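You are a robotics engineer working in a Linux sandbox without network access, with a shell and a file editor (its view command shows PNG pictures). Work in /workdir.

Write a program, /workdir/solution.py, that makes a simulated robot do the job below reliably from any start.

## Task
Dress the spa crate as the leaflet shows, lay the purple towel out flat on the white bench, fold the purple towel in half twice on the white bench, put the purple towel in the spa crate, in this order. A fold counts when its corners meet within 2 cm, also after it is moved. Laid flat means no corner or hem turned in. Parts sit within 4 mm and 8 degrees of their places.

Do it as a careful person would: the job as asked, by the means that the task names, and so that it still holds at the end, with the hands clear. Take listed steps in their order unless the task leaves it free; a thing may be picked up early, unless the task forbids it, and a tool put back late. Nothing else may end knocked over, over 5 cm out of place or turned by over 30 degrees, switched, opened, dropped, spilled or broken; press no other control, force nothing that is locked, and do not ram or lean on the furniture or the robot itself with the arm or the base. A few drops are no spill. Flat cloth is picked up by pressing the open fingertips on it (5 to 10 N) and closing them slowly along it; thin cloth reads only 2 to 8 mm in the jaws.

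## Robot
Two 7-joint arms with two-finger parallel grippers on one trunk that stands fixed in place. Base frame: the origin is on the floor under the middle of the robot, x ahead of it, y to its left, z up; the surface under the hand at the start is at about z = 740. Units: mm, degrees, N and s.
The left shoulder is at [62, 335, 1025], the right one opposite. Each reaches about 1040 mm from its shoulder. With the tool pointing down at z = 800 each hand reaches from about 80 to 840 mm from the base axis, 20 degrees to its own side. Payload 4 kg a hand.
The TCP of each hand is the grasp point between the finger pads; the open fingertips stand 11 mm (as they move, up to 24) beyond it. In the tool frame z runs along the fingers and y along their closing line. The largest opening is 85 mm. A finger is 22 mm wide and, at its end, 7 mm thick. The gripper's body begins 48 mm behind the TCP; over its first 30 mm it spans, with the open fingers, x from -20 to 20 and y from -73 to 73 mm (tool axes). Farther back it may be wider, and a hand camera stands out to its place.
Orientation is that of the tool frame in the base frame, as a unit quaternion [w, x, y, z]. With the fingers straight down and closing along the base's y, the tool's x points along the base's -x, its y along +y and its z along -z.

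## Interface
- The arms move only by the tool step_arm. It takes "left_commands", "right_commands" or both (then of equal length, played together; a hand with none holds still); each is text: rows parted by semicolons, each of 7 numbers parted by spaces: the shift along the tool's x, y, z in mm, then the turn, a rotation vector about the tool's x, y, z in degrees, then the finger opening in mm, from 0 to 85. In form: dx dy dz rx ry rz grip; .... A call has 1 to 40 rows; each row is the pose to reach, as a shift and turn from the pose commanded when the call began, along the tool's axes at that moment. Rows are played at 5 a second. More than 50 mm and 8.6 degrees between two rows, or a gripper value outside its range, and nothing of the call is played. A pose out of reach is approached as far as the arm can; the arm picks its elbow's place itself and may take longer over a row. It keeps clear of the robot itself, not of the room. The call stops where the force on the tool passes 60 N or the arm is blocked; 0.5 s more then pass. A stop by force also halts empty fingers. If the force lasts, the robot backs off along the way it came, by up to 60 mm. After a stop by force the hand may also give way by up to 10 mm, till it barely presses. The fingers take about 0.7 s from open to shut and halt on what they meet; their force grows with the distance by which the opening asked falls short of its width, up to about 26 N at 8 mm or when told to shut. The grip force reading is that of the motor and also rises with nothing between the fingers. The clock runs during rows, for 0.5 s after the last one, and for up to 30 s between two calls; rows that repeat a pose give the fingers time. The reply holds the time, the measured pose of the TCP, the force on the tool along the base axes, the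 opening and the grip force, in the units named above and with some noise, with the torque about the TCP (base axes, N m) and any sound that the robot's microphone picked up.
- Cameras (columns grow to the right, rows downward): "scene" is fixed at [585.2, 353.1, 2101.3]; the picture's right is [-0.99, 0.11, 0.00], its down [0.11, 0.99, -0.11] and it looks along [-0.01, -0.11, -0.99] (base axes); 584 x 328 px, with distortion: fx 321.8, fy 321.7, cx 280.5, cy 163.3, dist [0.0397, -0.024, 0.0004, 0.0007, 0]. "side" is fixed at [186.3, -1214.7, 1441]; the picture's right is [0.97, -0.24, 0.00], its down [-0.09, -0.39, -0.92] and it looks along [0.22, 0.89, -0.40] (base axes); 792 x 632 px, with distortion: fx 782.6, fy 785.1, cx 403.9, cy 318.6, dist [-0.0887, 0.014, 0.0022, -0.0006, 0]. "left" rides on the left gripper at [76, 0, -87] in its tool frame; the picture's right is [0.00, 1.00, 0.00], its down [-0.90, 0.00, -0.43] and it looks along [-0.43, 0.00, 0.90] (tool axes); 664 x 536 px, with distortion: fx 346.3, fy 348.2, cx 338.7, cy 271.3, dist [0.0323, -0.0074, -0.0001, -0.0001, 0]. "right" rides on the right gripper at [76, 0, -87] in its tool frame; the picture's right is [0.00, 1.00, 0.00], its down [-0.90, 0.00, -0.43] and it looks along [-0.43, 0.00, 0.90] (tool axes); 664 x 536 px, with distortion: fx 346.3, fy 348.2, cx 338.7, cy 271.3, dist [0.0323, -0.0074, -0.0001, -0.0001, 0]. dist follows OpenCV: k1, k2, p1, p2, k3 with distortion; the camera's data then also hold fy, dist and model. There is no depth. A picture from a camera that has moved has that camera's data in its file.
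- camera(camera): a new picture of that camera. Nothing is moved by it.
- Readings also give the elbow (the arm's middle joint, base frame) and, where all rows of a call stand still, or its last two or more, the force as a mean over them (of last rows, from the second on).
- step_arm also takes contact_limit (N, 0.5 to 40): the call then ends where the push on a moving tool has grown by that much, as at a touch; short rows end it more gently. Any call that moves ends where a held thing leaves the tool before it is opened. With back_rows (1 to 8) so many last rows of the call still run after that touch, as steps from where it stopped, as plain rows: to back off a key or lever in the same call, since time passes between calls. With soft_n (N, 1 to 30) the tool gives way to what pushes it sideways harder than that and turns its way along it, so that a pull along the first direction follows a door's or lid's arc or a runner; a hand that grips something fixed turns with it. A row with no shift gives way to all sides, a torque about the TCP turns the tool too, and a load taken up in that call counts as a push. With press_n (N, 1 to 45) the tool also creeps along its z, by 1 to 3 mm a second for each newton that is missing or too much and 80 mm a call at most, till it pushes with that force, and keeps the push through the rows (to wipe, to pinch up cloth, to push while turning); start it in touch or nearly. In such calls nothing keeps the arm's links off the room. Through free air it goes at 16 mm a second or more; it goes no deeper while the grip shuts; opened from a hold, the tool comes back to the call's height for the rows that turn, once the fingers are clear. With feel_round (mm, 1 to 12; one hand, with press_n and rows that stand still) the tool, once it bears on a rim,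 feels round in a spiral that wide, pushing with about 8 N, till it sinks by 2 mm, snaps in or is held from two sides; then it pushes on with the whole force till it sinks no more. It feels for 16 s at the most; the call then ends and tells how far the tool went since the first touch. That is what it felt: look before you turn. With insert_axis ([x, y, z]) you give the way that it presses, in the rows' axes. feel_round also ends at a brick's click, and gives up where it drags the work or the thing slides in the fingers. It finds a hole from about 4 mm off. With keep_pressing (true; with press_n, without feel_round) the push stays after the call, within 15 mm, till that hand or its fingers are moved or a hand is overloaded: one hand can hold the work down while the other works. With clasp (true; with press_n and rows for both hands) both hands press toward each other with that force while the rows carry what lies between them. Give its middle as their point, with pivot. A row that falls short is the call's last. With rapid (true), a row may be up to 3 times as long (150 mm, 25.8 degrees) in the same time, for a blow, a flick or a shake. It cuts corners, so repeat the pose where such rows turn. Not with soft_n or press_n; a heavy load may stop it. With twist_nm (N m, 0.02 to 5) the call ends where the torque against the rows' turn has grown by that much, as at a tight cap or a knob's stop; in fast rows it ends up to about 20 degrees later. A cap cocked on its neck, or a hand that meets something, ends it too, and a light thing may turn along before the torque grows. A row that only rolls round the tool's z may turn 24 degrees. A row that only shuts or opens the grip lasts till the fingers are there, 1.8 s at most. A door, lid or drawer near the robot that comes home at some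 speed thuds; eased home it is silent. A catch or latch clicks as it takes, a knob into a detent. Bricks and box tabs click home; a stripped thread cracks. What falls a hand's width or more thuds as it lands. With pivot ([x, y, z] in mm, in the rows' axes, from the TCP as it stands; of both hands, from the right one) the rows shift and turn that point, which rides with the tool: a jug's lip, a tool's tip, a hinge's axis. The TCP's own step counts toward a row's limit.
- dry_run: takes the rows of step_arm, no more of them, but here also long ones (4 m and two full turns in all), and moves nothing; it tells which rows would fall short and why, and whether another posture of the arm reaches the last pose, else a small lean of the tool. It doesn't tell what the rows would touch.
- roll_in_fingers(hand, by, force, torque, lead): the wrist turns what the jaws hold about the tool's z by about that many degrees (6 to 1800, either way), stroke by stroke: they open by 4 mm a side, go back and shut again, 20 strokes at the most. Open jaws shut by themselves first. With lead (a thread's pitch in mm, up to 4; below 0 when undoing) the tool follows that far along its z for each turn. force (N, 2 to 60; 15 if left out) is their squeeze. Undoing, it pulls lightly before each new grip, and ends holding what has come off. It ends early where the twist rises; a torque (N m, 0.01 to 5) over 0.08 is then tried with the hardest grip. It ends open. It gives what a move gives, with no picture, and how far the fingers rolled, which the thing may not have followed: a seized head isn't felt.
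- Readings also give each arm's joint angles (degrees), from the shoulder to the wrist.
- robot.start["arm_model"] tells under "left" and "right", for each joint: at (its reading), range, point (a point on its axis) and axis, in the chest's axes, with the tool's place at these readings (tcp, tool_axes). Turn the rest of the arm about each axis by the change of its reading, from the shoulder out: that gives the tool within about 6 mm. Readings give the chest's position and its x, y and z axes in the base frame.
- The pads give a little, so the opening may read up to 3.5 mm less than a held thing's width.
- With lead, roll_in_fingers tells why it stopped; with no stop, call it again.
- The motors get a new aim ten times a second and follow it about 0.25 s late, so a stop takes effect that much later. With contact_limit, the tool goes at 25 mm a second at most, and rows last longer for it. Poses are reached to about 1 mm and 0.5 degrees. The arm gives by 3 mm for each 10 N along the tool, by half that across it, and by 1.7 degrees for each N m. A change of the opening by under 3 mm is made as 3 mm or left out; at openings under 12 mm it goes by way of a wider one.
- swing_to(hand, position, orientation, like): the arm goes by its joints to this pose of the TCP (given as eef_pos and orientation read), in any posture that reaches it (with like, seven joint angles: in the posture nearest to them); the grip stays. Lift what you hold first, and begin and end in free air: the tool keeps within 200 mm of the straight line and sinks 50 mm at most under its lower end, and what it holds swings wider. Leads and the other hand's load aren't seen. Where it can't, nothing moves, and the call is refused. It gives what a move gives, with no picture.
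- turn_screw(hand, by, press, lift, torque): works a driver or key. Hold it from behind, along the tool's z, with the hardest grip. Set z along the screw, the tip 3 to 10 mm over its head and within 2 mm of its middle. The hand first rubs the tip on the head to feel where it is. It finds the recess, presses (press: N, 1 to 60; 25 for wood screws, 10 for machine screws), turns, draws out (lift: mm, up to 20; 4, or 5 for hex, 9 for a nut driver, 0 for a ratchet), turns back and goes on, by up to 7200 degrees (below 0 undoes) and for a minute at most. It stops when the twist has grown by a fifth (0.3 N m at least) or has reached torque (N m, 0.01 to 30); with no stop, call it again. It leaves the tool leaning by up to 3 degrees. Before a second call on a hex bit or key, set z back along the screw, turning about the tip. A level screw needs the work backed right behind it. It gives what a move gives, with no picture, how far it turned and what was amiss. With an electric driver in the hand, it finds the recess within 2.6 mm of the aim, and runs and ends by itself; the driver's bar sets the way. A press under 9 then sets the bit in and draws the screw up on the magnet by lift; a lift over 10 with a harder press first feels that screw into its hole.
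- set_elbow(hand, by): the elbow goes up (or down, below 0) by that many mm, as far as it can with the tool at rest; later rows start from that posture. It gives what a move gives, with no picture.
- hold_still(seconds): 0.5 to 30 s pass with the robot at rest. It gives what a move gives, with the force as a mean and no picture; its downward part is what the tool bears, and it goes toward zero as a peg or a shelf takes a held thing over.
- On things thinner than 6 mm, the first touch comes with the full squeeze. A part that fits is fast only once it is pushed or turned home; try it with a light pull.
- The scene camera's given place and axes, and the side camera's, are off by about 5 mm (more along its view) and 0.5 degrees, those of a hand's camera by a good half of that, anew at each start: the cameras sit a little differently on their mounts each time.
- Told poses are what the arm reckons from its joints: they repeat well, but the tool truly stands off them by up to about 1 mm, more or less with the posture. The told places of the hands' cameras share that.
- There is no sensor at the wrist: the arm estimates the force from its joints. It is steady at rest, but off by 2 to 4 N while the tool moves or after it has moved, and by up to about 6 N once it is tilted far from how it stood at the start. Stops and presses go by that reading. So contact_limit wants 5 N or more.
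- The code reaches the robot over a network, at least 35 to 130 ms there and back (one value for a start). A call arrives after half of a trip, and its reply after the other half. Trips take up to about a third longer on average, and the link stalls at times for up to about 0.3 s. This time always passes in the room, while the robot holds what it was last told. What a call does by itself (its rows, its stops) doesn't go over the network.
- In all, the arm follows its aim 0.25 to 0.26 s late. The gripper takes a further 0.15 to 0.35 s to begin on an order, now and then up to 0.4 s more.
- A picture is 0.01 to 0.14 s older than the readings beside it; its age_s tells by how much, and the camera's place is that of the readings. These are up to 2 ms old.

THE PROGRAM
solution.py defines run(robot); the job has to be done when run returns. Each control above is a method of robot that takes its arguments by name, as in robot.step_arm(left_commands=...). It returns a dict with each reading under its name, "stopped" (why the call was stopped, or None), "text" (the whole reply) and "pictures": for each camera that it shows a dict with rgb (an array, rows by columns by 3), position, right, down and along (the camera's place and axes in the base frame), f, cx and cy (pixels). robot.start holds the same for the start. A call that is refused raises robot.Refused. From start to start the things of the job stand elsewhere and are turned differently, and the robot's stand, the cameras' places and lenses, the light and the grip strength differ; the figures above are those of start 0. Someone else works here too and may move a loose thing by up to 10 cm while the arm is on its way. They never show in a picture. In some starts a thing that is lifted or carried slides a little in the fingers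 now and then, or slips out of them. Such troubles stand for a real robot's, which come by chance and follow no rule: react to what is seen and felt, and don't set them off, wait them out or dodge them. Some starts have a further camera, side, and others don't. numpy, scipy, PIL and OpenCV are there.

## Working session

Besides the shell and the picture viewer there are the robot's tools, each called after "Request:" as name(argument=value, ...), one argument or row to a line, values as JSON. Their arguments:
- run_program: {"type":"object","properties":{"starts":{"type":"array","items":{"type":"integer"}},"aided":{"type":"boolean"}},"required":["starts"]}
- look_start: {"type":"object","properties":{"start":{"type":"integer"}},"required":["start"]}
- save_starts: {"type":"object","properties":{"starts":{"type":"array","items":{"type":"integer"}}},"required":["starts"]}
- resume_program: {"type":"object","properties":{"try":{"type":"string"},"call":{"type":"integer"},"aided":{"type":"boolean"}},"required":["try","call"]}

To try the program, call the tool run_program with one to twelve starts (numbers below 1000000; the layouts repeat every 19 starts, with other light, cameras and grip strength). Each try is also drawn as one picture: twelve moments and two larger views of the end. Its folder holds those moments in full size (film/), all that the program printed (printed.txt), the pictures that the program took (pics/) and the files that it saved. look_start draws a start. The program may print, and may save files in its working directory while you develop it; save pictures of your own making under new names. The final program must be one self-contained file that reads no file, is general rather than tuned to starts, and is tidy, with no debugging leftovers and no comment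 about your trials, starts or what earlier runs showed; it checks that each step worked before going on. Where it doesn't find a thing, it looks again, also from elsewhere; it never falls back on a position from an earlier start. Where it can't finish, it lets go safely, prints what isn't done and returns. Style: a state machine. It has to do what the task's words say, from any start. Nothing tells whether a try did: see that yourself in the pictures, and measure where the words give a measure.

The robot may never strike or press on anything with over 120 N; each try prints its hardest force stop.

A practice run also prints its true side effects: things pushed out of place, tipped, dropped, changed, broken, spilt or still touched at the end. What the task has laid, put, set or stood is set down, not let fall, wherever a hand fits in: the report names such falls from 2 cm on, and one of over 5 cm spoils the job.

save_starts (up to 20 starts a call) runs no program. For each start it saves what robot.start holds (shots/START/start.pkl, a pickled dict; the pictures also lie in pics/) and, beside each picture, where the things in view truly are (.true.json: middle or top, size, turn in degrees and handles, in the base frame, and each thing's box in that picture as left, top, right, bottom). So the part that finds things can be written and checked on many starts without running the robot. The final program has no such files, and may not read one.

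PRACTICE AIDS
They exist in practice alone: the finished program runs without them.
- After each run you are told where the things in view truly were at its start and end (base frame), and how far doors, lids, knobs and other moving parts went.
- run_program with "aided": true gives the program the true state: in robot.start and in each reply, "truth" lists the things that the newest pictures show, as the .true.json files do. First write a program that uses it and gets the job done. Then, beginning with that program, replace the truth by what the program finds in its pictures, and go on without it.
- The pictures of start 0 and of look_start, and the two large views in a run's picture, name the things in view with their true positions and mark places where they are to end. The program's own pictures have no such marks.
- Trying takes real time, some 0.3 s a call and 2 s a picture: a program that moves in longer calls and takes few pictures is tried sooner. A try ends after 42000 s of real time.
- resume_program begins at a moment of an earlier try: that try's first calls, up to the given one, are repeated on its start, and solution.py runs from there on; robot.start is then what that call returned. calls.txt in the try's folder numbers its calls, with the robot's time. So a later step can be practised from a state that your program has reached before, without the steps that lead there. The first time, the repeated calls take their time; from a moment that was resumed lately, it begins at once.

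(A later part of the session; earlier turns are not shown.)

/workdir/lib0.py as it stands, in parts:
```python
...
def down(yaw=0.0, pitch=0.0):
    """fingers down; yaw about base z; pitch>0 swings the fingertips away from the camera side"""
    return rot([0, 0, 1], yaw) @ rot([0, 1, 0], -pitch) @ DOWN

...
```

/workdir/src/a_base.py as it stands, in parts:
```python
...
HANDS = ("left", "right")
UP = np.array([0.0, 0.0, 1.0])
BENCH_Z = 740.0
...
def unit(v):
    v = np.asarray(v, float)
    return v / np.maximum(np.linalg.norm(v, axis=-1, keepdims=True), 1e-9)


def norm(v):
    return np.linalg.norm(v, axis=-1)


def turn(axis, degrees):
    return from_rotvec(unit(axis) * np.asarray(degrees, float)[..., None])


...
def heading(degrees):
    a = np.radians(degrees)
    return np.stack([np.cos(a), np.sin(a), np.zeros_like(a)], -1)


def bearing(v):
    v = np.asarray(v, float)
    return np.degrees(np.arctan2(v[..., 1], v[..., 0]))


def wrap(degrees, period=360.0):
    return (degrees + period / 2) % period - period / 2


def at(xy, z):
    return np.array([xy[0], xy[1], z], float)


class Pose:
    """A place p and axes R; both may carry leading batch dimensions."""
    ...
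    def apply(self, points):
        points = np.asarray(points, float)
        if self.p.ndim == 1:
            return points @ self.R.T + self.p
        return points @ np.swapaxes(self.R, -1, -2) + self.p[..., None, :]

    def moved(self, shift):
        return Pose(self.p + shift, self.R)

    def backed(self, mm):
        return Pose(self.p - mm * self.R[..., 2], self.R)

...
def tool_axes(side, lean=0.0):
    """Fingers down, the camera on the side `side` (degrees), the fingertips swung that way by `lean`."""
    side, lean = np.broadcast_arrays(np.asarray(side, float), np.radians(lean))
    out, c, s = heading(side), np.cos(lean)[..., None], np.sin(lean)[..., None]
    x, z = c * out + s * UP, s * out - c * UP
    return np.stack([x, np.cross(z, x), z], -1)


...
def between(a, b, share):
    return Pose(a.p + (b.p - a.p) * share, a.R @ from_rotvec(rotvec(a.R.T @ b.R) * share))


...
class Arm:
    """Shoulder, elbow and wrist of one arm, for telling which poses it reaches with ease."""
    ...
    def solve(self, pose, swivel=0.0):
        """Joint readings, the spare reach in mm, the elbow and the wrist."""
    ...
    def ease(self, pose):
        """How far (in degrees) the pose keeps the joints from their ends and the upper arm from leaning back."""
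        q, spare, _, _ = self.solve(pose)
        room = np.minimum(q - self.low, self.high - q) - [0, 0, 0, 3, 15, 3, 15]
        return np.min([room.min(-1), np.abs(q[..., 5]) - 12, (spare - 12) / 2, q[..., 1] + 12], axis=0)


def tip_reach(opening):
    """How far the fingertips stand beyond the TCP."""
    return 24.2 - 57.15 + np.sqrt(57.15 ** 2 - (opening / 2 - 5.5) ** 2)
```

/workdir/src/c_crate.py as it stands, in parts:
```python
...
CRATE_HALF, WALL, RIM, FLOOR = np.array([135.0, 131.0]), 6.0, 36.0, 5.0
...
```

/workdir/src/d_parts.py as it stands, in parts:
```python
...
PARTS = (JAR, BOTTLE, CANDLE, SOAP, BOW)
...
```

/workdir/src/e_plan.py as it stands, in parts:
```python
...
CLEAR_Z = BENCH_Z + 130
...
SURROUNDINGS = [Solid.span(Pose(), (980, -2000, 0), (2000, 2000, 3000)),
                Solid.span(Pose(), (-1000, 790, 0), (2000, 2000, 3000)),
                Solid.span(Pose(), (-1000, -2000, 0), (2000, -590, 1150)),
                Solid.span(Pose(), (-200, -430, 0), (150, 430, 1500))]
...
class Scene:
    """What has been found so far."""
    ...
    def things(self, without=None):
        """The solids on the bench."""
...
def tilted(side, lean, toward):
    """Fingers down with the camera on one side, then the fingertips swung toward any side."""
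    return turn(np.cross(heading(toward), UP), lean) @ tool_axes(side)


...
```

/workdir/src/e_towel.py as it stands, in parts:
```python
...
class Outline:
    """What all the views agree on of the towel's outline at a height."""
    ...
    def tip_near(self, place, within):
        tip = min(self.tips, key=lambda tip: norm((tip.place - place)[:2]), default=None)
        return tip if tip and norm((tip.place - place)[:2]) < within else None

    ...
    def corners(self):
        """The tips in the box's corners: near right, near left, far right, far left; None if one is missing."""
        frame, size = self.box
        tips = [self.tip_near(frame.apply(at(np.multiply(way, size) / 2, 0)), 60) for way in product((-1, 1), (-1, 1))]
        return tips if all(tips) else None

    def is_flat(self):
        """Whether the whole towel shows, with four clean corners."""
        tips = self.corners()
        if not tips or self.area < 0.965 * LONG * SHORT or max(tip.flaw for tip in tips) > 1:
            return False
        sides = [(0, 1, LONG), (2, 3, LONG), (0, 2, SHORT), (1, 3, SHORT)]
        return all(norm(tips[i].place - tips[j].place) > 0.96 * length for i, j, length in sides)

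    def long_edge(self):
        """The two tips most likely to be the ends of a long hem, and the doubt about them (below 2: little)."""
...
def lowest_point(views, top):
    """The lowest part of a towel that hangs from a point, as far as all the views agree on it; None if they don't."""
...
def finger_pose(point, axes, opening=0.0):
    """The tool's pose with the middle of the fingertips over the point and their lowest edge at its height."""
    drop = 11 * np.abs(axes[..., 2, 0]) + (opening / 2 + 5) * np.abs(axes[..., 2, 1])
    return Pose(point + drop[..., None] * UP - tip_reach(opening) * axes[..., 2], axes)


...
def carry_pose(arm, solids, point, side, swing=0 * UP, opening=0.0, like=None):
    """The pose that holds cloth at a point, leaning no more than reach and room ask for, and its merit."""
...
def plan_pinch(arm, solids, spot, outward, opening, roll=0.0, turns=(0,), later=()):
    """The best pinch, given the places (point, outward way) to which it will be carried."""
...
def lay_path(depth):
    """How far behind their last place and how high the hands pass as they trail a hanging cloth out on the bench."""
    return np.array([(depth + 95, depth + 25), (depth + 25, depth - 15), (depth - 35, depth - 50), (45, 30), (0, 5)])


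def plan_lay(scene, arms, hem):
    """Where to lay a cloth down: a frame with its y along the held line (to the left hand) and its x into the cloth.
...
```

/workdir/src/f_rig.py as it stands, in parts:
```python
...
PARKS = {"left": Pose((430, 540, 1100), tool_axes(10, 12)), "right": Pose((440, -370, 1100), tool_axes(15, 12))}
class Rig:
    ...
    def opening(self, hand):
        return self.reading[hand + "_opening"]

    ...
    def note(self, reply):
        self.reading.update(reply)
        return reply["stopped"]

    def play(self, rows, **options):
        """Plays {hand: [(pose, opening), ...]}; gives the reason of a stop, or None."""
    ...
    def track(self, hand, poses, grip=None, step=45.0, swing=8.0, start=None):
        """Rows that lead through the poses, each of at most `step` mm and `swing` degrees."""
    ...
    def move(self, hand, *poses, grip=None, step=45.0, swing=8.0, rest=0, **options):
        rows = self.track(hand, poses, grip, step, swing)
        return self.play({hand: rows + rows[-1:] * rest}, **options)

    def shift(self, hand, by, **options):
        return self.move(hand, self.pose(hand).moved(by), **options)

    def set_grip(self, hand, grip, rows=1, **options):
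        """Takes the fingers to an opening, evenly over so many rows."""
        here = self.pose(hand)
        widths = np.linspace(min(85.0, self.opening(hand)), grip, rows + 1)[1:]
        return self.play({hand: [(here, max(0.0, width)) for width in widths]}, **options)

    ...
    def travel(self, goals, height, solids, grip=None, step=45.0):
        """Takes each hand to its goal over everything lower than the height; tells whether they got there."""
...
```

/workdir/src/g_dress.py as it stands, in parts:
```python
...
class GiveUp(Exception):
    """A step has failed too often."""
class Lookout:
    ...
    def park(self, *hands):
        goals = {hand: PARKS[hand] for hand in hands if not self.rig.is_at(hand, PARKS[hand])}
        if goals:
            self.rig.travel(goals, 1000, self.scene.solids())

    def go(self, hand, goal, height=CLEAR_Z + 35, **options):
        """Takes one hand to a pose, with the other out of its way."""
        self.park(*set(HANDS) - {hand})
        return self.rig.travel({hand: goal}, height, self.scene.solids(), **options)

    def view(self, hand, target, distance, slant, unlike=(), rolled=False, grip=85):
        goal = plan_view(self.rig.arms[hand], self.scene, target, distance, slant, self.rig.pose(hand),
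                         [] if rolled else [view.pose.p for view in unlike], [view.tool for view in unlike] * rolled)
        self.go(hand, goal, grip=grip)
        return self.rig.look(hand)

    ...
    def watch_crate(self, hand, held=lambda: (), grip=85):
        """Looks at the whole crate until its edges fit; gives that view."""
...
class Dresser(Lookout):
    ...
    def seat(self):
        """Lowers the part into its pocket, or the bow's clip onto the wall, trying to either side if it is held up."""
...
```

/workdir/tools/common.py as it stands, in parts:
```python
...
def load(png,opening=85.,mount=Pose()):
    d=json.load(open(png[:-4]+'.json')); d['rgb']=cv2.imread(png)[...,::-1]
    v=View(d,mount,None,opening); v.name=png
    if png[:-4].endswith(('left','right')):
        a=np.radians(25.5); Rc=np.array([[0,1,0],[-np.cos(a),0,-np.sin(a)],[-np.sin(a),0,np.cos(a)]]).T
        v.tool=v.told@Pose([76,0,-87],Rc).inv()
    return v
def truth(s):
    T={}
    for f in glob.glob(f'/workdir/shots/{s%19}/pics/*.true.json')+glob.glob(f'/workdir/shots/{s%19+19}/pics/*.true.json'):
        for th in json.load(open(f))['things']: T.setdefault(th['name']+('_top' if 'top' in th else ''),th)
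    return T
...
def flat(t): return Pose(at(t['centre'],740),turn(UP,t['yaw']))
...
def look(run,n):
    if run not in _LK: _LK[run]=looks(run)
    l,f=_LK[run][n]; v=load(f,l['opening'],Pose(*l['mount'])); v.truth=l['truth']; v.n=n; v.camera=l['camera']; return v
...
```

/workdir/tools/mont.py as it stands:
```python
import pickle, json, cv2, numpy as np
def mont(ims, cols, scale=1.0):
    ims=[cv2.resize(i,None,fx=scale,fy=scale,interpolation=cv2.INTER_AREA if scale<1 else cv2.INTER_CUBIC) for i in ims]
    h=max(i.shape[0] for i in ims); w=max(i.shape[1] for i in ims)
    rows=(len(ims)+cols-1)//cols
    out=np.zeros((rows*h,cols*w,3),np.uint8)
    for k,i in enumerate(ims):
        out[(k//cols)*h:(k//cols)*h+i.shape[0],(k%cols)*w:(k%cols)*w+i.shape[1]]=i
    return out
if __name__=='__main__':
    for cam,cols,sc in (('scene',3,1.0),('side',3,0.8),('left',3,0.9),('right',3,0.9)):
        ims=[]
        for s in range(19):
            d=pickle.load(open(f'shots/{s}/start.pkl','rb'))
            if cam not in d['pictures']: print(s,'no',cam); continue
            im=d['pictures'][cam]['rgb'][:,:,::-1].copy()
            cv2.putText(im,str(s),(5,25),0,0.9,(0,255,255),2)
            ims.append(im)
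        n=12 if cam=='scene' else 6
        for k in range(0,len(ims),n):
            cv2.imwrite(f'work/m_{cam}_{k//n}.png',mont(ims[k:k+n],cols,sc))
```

View /workdir/work/a.png

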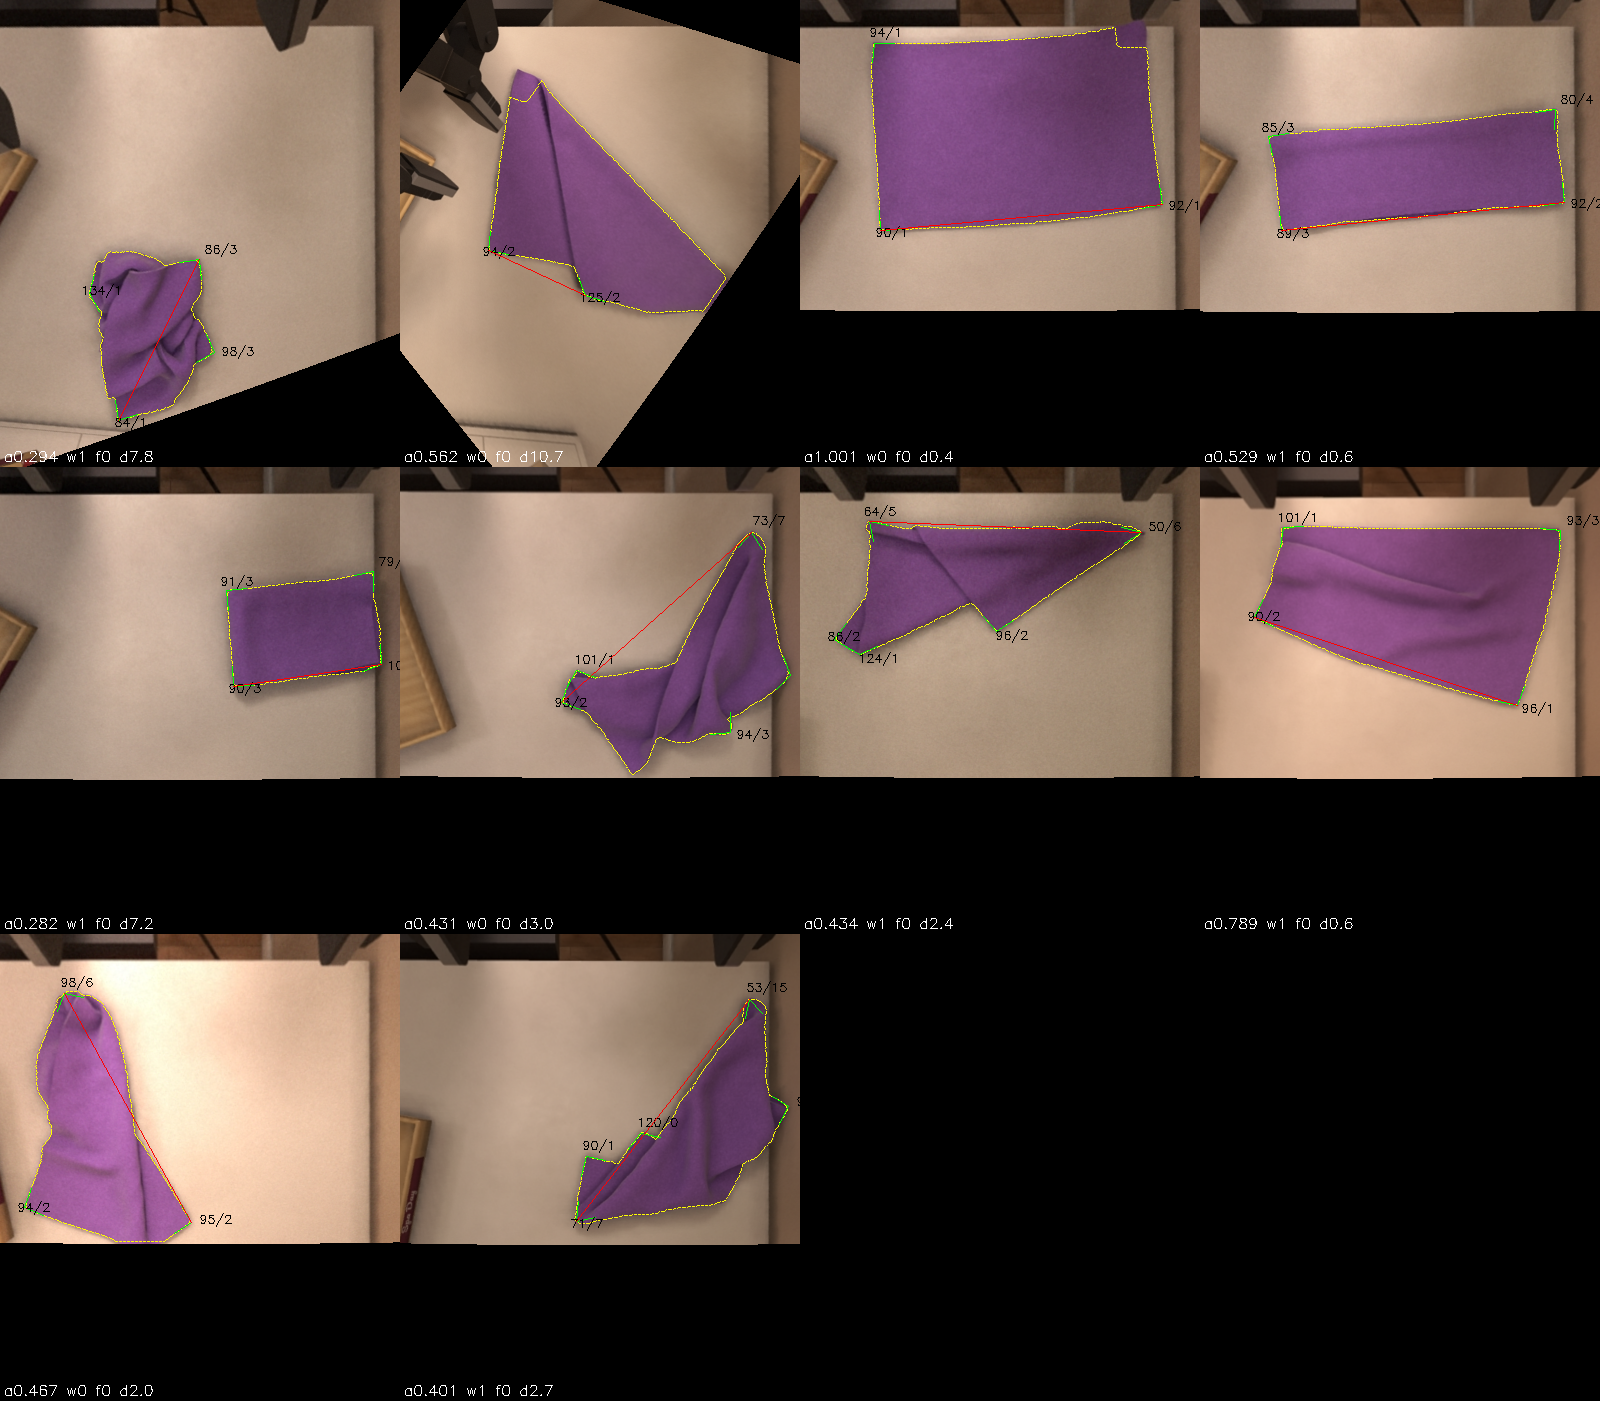

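```bash
cd /workdir; python3 - <<'E'
p='src/f_rig.py'; s=open(p).read()
s=s.replace('''    def shift(self, hand, by''','''    def together(self, paths, step=25.0, **options):
        """Leads the hands through {hand: [pose, ...]}, so that they reach their poses at the same times."""
        rows, last = {hand: [] for hand in paths}, {hand: self.pose(hand) for hand in paths}
        for leg in zip(*paths.values()):
            count = max(len(self.track(hand, [pose], step=step, start=last[hand])) for hand, pose in zip(paths, leg))
            for hand, pose in zip(paths, leg):
                rows[hand] += [(between(last[hand], pose, k / count), self.grip[hand]) for k in range(1, count + 1)]
                last[hand] = pose
        return self.play(rows, **options)

    def shift(self, hand, by''')
open(p,'w').write(s)
E
cat > src/h_fold.py <<'E'


# ---------------------------------------------------------------- the job: the towel

HANG = np.array([520.0, 450.0, 1400.0])
CATCH_SIDE = 60.0
TUNE = dict(bite=21, shear=0, roll2=8, bite2=26, roll3=12, bite3=32, z2=24)


class Lost(Exception):
    """The towel is not where it was seen, or not in the fingers."""


class Folder(Lookout):
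    """The states that spread the towel, fold it and put it in the crate."""

    corners_known = ()
    last_area = 0.0

    def obstacles(self):
        return [*SURROUNDINGS, *self.scene.things()]

    def see_towel(self):
        """Looks from two sides, or more, until the whole outline shows."""
        views = []
        for _ in range(6):
            place = at(np.clip(self.towel_place[:2], (380, 150), (680, 600)), BENCH_Z)
            views = views[-2:] + [self.view("left", place, 520, 12, views[-2:], grip=85)]
            outline = Outline(views)
            if outline.area and outline.whole and len(views) > 1:
                self.outline, self.towel_place = outline, outline.middle
                return outline
            if not outline.area:
                self.park(*HANDS)
                outline, views = Outline([self.rig.look("scene")]), []
            self.towel_place = outline.middle if outline.area else at((450, 500), BENCH_Z)
        raise GiveUp("the towel doesn't show")

    def approach(self, hand, pinch, tip, z=CLOTH_Z):
        """Goes over a pinch and corrects it by what the hand's camera shows of the tip beside it."""
        if not self.rig.travel({hand: pinch.tool(pinch.opening).moved(75 * UP)}, CLEAR_Z + 35, self.scene.solids(), pinch.opening):
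            raise Lost
        pinch.spot = pinch.spot + self.drift(hand, tip, z)

    def drift(self, hand, tip, z=CLOTH_Z):
        seen = Outline([self.rig.look(hand)], z).tip_near(tip.place, 22)
        if not seen:
            raise Lost
        return seen.place - tip.place

    def pinch(self, pinches):
        """Presses the open fingers on the cloth and sweeps the outer finger up to the inner one."""
        rig, rows = self.rig, {}
        for hand, pinch in pinches.items():
            tool = pinch.tool(pinch.opening)
            rows[hand] = [(tool.moved(z * UP), pinch.opening) for z in (55, 38, 24, 14, 7, 2.5, 0.5, 0.5)]
        rig.play(rows)
        for hand, pinch in pinches.items():
            start = rig.pose(hand).moved(-pinch.tool(pinch.opening).p)
            steps = [(width, width) for width in np.linspace(pinch.opening, 14, 5)[1:]] + [(9, 0), (4, 0), (2, 0), (2, 0)]
            rows[hand] = [(start.moved(pinch.tool(width).p), grip) for width, grip in steps]
        rig.play(rows)
        self.sides = {hand: pinch.side for hand, pinch in pinches.items()}
        self.check_hold(*pinches)

    def check_hold(self, *hands):
        if "left the tool" in self.rig.reading["text"] or min(map(self.rig.opening, hands)) < 0.8:
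            raise Lost

    def carry(self, paths, step=25.0):
        """Carries cloth along {hand: [(point, the camera's side, swing), ...]}."""
        rig, poses = self.rig, {hand: [] for hand in paths}
        for hand, path in paths.items():
            pose = rig.pose(hand)
            for point, side, swing in path:
                pose = carry_pose(rig.arms[hand], self.obstacles(), point, side, swing, 38 * (point[2] < BENCH_Z + 35), pose)[0]
                poses[hand].append(pose)
        stopped = rig.together(poses, step)
        self.check_hold(*paths)
        if stopped:
            raise Lost

    def held_point(self, hand):
        return self.rig.pose(hand).apply(tip_reach(0) * UP)

    def release(self, ways, opening=38.0):
        """Opens each hand toward one side, so that the cloth's edge falls that way, and lifts it clear."""
        rig, rows = self.rig, {}
        for hand, way in ways.items():
            here, now = rig.pose(hand), rig.opening(hand)
            widths = np.linspace(max(14, now + 6), opening, 3)[[0, 1, 2, 2, 2]]
            rows[hand] = [(here.moved(way * (width - now) / 2), width) for width in widths]
            rows[hand] += [(rows[hand][-1][0].moved(z * UP), opening) for z in (10, 25, 45, 70, 100)]
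        rig.play(rows)

    def lay(self, frame, span, depth, flanks, stretch_to=0.0):
        """Trails the cloth that hangs between the hands out on the bench, and lets go."""
        rig, (trail, along) = self.rig, frame.R.T[:2]

        def paths(stations, swing):
            return {hand: [(frame.apply((back, side * span / 2, height)), frame.yaw + flanks[hand], swing * trail)
                           for back, height in stations] for hand, side in zip(HANDS, (1, -1))}

        stations = lay_path(depth)
        self.carry(paths(stations[:1] + (0, 25), 10), 35)
        self.rig.note(rig.robot.hold_still(seconds=1.0))
        self.carry(paths(stations, 15))
        self.corners_known = [self.held_point(hand) for hand in HANDS]
        self.release({hand: -trail for hand in HANDS})
        self.towel_place = frame.apply((depth / 2, 0, 0))

    def let_down(self):
        """Lays down whatever a hand still holds of the towel, and clears the hands."""
        rig = self.rig
        for hand in ("right", "left"):
            if rig.opening(hand) < 0.8 or rig.grip[hand] > 0:
                self.release({hand: 0 * UP}, 50)
                rig.travel({hand: PARKS[hand]}, 1000, self.scene.solids())
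        holding = [hand for hand in HANDS if rig.grip[hand] == 0]
        if len(holding) == 2:
            self.release({"right": 0 * UP}, 50)
            self.park("right")
        for hand in holding[:1]:
            point, side = self.held_point(hand), bearing(rig.pose(hand).R[:, 1]) - 90
            points = [at((500, 470), point[2]), at((330, 430), BENCH_Z + 20)] if point[2] > BENCH_Z + 60 else []
            for point in points:
                rig.move(hand, carry_pose(rig.arms[hand], self.obstacles(), point, side)[0], step=30)
            self.release({hand: 0 * UP}, 50)
        return self.study

    def study(self):
        """Chooses the next step from the towel's outline."""
        self.count("laying the towel flat", 16)
        outline = self.see_towel()
        if outline.is_flat():
            return self.fold_lengthwise
        self.pair, doubt = outline.long_edge()
        self.tries["idle"] = 0 if outline.area > min(self.last_area + 4000, 0.85 * LONG * SHORT) else self.tries["idle"] + 1
        self.last_area = outline.area
        return self.spread if doubt < 3.2 and self.tries["idle"] < 2 else self.hang

    def hang(self):
        """Takes the tip that is most like a corner and holds the towel up by it."""
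        rig, outline = self.rig, self.outline
        self.last_area, options = 0.0, []
        for tip in outline.tips:
            pinch = plan_pinch(rig.arms["left"], self.obstacles(), tip.place + 28 * tip.inward, -tip.inward, 44, turns=(0, 25, -25))
            known = any(norm((tip.place - corner)[:2]) < 60 for corner in self.corners_known[1:])
            worth = pinch.merit + 0.4 * norm(tip.place - outline.middle) - 12 * min(tip.flaw, 3) + 40 * known
            options.append((worth - 40 * self.tries[tuple(np.round(tip.place[:2] / 40))], tip, pinch))
        _, tip, pinch = max(options, key=lambda option: option[0])
        self.tries[tuple(np.round(tip.place[:2] / 40))] += 1
        self.approach("left", pinch, tip)
        self.pinch({"left": pinch})
        rig.shift("left", 70 * UP, step=20)
        self.check_hold("left")
        rig.travel({"left": finger_pose(HANG, tilted(-20, 58, 15))}, 0, self.scene.solids(), step=35)
        self.check_hold("left")
        return self.catch

    def catch(self):
        """The lowest point of the hanging towel is a corner: the right hand takes it, and both lay the towel down."""
        rig, top, solids = self.rig, self.held_point("left"), self.scene.solids()
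        rig.travel({"right": Pose(at(top - 230 * heading(CATCH_SIDE), 1150), tool_axes(CATCH_SIDE, 65))}, 1100, solids, 85)
        low = lowest_point([rig.look("right")], top)
        if low is None:
            raise Lost
        rig.shift("left", (930 - low[2]) * UP, step=25)
        top, views = self.held_point("left"), []
        for side in CATCH_SIDE + np.array([-28, 26, 0]):
            rig.move("right", Pose(at(top - 175 * heading(side), 985), tool_axes(side, 82)), rest=2)
            views.append(rig.look("right"))
        low = lowest_point(views, top)
        if low is None:
            raise Lost
        tool = Pose(low + 20 * UP, tool_axes(CATCH_SIDE, 85)).backed(2)
        rig.move("right", tool.backed(110), tool, step=20, rest=1)
        rig.set_grip("right", 16, rows=6)
        rig.set_grip("right", 0)
        self.check_hold(*HANDS)
        span = norm(self.held_point("left") - self.held_point("right")) + 5
        depth = LONG * SHORT / DIAGONAL
        frame = plan_lay(self.scene, rig.arms, np.array([(0, -span / 2), (depth, -100), (depth, 100), (0, span / 2)]))
        self.lay(frame, span, depth, {"left": 0, "right": 90})
        return self.study

    def spread(self):
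        """Takes the two ends of a long hem and lays the towel out from it."""
        rig, tips = self.rig, sorted(self.pair, key=lambda tip: -tip.place @ heading(80))
        along = unit(tips[0].place - tips[1].place)
        outward = np.cross(UP, along)
        spots = [tip.place + 30 * tip.inward for tip in tips]
        span = norm(spots[0] - spots[1])
        frame = plan_lay(self.scene, rig.arms, np.array([(-20, -LONG / 2), (252, -LONG / 2), (252, LONG / 2), (-20, LONG / 2)]))
        pinches = {}
        for hand, tip, spot, side in zip(HANDS, tips, spots, (1, -1)):
            way = outward * np.sign(-outward @ max(tips, key=lambda tip: tip.angle).inward)
            turned = turn(UP, frame.yaw + 90 - bearing(along)) @ way
            later = [(frame.apply((back, side * span / 2, height)), turned) for back, height in lay_path(252)[[0, -1]]]
            pinches[hand] = plan_pinch(rig.arms[hand], self.obstacles(), spot, way, 40, turns=(0, 20, -20), later=later)
        for hand, tip in zip(HANDS, tips):
            self.approach(hand, pinches[hand], tip)
        self.pinch(pinches)
        flanks = {hand: 90 * np.round(wrap(self.sides[hand] - bearing(along) + 90) / 90) for hand in HANDS}
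        rig.together({hand: [rig.pose(hand).moved(50 * UP)] for hand in HANDS}, 20)
        self.check_hold(*HANDS)
        if max(tip.flaw for tip in tips) > 1:
            high = int(tips[1].angle < tips[0].angle)
            low = frame.apply((170, (2 * high - 1) * 70, 110))
            points = {HANDS[1 - high]: low, HANDS[high]: low + (1 - 2 * high) * 170 * frame.R[:, 1] + 320 * UP}
            self.carry({hand: [(points[hand], frame.yaw + flanks[hand], 0 * UP)] for hand in HANDS}, 35)
        self.lay(frame, norm(pinches["left"].spot - pinches["right"].spot) + 2, 252, flanks)
        return self.study

    def fold_lengthwise(self):
        """Both hands take the near corners to the far ones."""
        rig, (frame, _), tips = self.rig, self.outline.box, self.outline.corners()
        (ahead, left), bite = frame.R.T[:2], TUNE["bite"]
        near, far, pinches, goals = dict(zip(HANDS, tips[1::-1])), dict(zip(HANDS, tips[:1:-1])), {}, {}
        for hand, side in zip(HANDS, (1, -1)):
            spot = near[hand].place + 22 * near[hand].arm(-side * left) + bite * near[hand].arm(ahead)
            goals[hand] = far[hand].place + 22 * far[hand].arm(-side * left) + (bite - 4) * far[hand].arm(-ahead) + TUNE["shear"] * left
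            pinches[hand] = plan_pinch(rig.arms[hand], self.obstacles(), spot, -ahead, 38, later=[(goals[hand], -ahead)])
        for hand in HANDS:
            self.approach(hand, pinches[hand], near[hand])
        self.pinch(pinches)

        def paths(*stations):
            return {hand: [(pinches[hand].spot + share * (goals[hand] - pinches[hand].spot) + height * UP, self.sides[hand],
                            -swing * ahead) for share, height, swing in stations] for hand in HANDS}

        self.carry(paths((0.04, 25, 0), (0.5, 117, 0), (0.72, 85, 5)), 20)
        for hand in HANDS:
            goals[hand] = goals[hand] + self.drift(hand, far[hand])
        self.carry(paths((0.92, 38, 10), (1, 9, 12)), 15)
        self.release({hand: ahead for hand in HANDS})
        self.towel_place = frame.apply((SHORT / 4, 0, 0))
        return self.fold_across

    def fold_across(self):
        """The left hand takes the strip's near end, draws the strip toward the crate as it lifts, and lays it on the far end."""
        rig, outline, bite = self.rig, self.see_towel(), TUNE["bite2"]
        (frame, size), tips = outline.box, outline.corners()
        if not tips or size[0] > 175 or size[1] < 390:
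            raise GiveUp("bad strip")
        ahead, left = frame.R.T[:2]
        spot = tips[2].place + 62 * unit(tips[0].place - tips[2].place) + bite * left
        later = [(spot + 220 * left + 25 * UP, -left)]
        pinch = plan_pinch(rig.arms["left"], self.obstacles(), spot, -left, bite + 16, TUNE["roll2"], later=later)
        self.approach("left", pinch, tips[2], CLOTH_Z + 4)
        self.pinch({"left": pinch})
        self.carry({"left": [(pinch.spot + way * left + height * UP, pinch.side, 0 * UP) for way, height in ((0, 30), (0, 195), (90, 185))]}, 20)
        end = Outline([rig.look("left")], CLOTH_Z + 4).tip_near(tips[3].place - 130 * left, 70)
        if not end:
            raise Lost
        goal = end.place + 62 * end.arm(-ahead) + (bite - 2) * end.arm(-left)
        self.carry({"left": [(goal - back * left + height * UP, pinch.side, -swing * left)
                             for back, height, swing in ((110, 135, 5), (25, 60, 10), (0, TUNE["z2"], 12))]}, 15)
        self.release({"left": left}, 44)
        self.towel_place = goal - 80 * left
        return self.stow

    def stow(self):
        """Takes the folded towel by its open end and lays it in the crate."""
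        rig, arm, bite = self.rig, self.rig.arms["left"], TUNE["bite3"]
        outline = self.see_towel()
        (frame, size), tips = outline.box, outline.corners()
        if not tips or size[0] > 185 or size[1] > 260:
            raise GiveUp("bad pack")
        self.watch_crate("left")
        left, crate, solids = frame.R[:, 1], self.scene.crate, self.obstacles()
        spot, depth, options = (tips[1].place + tips[3].place) / 2 - bite * left, size[1] - bite, []
        for sign, across in product((1, -1), (10, 20, 30, 40)):
            way = sign * crate.R[:, 1]
            goal = crate.apply((across, 5, FLOOR)) + (size[1] / 2 - bite) * way
            later = [(goal + 20 * UP, way), (goal - depth * way + 330 * UP, way)]
            pinch = plan_pinch(arm, solids, spot, left, bite + 14, TUNE["roll3"], later=later)
            options.append((pinch.merit - 0.2 * abs(across - 25) + 3 * sign, pinch, goal, way))
        _, pinch, goal, way = max(options, key=lambda option: option[0])
        self.approach("left", pinch, tips[3 if heading(pinch.side) @ frame.R[:, 0] > 0 else 1], CLOTH_Z + 9)
        self.pinch({"left": pinch})
        side = pinch.side + wrap(bearing(way) - bearing(left))
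        self.carry({"left": [(pinch.spot - back * left + height * UP, pinch.side, 0 * UP)
                             for back, height in ((0, 30), (depth - 70, depth), (depth - 70, depth + 160))]}, 20)
        over = goal - (depth - 12) * way
        rig.travel({"left": carry_pose(arm, solids, at(over, BENCH_Z + depth + 160), side)[0]}, 0, solids, step=25)
        self.check_hold("left")
        self.carry({"left": [(goal - back * way + height * UP, side, 0 * UP) for back, height in
                             ((depth - 12, depth + 50), (depth - 12, depth + 5), (depth - 50, depth - 25), (50, 55), (0, 5))]}, 15)
        self.release({"left": way}, rig.opening("left") + 16)
        self.towel_place = crate.p
        return self.check_stowed

    def check_stowed(self):
        self.see_towel()
        self.park(*HANDS)
        return None
E
cat > work/u2.py <<'E'
exec(open('/workdir/tools/common.py').read())
st=pickle.load(open('shots/0/start.pkl','rb')); chest=np.array(st['chest position'])
arms={h:Arm(st['arm_model'][h],chest) for h in HANDS}
def scene_of(s):
    T=truth(s); sc=Scene(); sc.crate=flat(T['spa crate'])
    lf=[t for k,t in T.items() if 'leaflet' in k and 'centre' in t][0]
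    sc.leaflet=Pose(at(lf['centre'],740),turn(UP,lf['yaw']))
    sc.seated={p:p.seat() for p in PARTS}
    return sc
if __name__=='__main__':
  print('hang',[(z,round(float(arms['left'].ease(finger_pose(at(HANG,z),tilted(-20,58,15)))))) for z in (1200,1300,1400,1430,1460)], arms['left'].solve(finger_pose(HANG,tilted(-20,58,15)))[0])
  R=arms['right']
  for P in [Pose(at(HANG - 230 * heading(CATCH_SIDE), 1150), tool_axes(CATCH_SIDE, 65))]+[Pose(at(HANG - 175 * heading(side), 985), tool_axes(side, 82)) for side in CATCH_SIDE + np.array([-28, 26, 0])]+[Pose(at(HANG+d,950),tool_axes(CATCH_SIDE,85)) for d in (0,40*heading(60.))]:
    print(P.p,R.ease(P),R.solve(P)[0],R.solve(P)[3])
  for s in range(19):
    sc=scene_of(s); t=time.time()
    f=plan_lay(sc,arms,np.array([(0,-235),(229,-100),(229,100),(0,235)])); 
    g=plan_lay(sc,arms,np.array([(-20, -LONG / 2), (252, -LONG / 2), (252, LONG / 2), (-20, LONG / 2)]))
    sol=[*SURROUNDINGS,*sc.things()]
    m=[round(float(carry_pose(arms[h],sol,F.apply((b,sd*sp/2,z)),F.yaw+fl)[1])) for F,sp,D,fls in ((f,470,229,(0,90)),(g,376,252,(-90,90))) for h,sd,fl in zip(HANDS,(1,-1),fls) for b,z in lay_path(D)[[0,4]]]
    print(s,sc.leaflet.p[:2],round(float(sc.leaflet.yaw)),f.p[:2],round(float(f.yaw)),g.p[:2],round(float(g.yaw)),m,'%.1f'%(time.time()-t))
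E
python3 work/u2.py
```

```text
hang [(1200, -4), (1300, -4), (1400, 1), (1430, 3), (1460, 6)] [-14.06 -11.49   0.    73.09   0.91  60.41  34.05]
[ 405.    250.81 1150.  ] -8.71877857948138 [  58.79   16.25   -0.    101.85 -160.4     3.28  160.94] [ 264.75    7.89 1280.8 ]
[371.59 357.26 985.  ] 13.226061940039074 [  84.38   53.06    0.     89.52  116.76   61.45 -146.77] [ 111.67  194.85 1028.07]
[507.79 275.43 985.  ] 11.846975500922667 [  35.1    52.55    0.     90.92 -118.6    61.08  148.15] [ 486.41  -30.32 1028.07]
[432.5  298.45 985.  ] -19.48875316133288 [  58.87   45.88   -0.    111.28 -178.7    59.17  179.49] [ 279.26   33.02 1028.07]
[520. 450. 950.] -19.16275317933676 [  59.2    64.71   -0.     71.7  -178.79   41.41  179.16] [365.84 182.98 976.97]
[540.   484.64 950.  ] -18.956232301586112 [  59.25   69.09   -0.     59.96 -178.66   34.06  178.96] [385.84 217.63 976.97]
0 [875. 261.] -84 [235. 462.] 0 [403. 646.] -60 [0, 0, -4, 0, -5, -7, -2, -25] 1.4Traceback (most recent call last):
  File "/workdir/work/u2.py", line 16, in <module>
    sc=scene_of(s); t=time.time()
  File "/workdir/work/u2.py", line 6, in scene_of
    lf=[t for k,t in T.items() if 'leaflet' in k and 'centre' in t][0]
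       ~~~~~~~~~~~~~~~~~~~~~~~~~~~~~~~~~~~~~~~~~~~~~~~~~~~~~~~~~~~~^^^
IndexError: list index out of range
```

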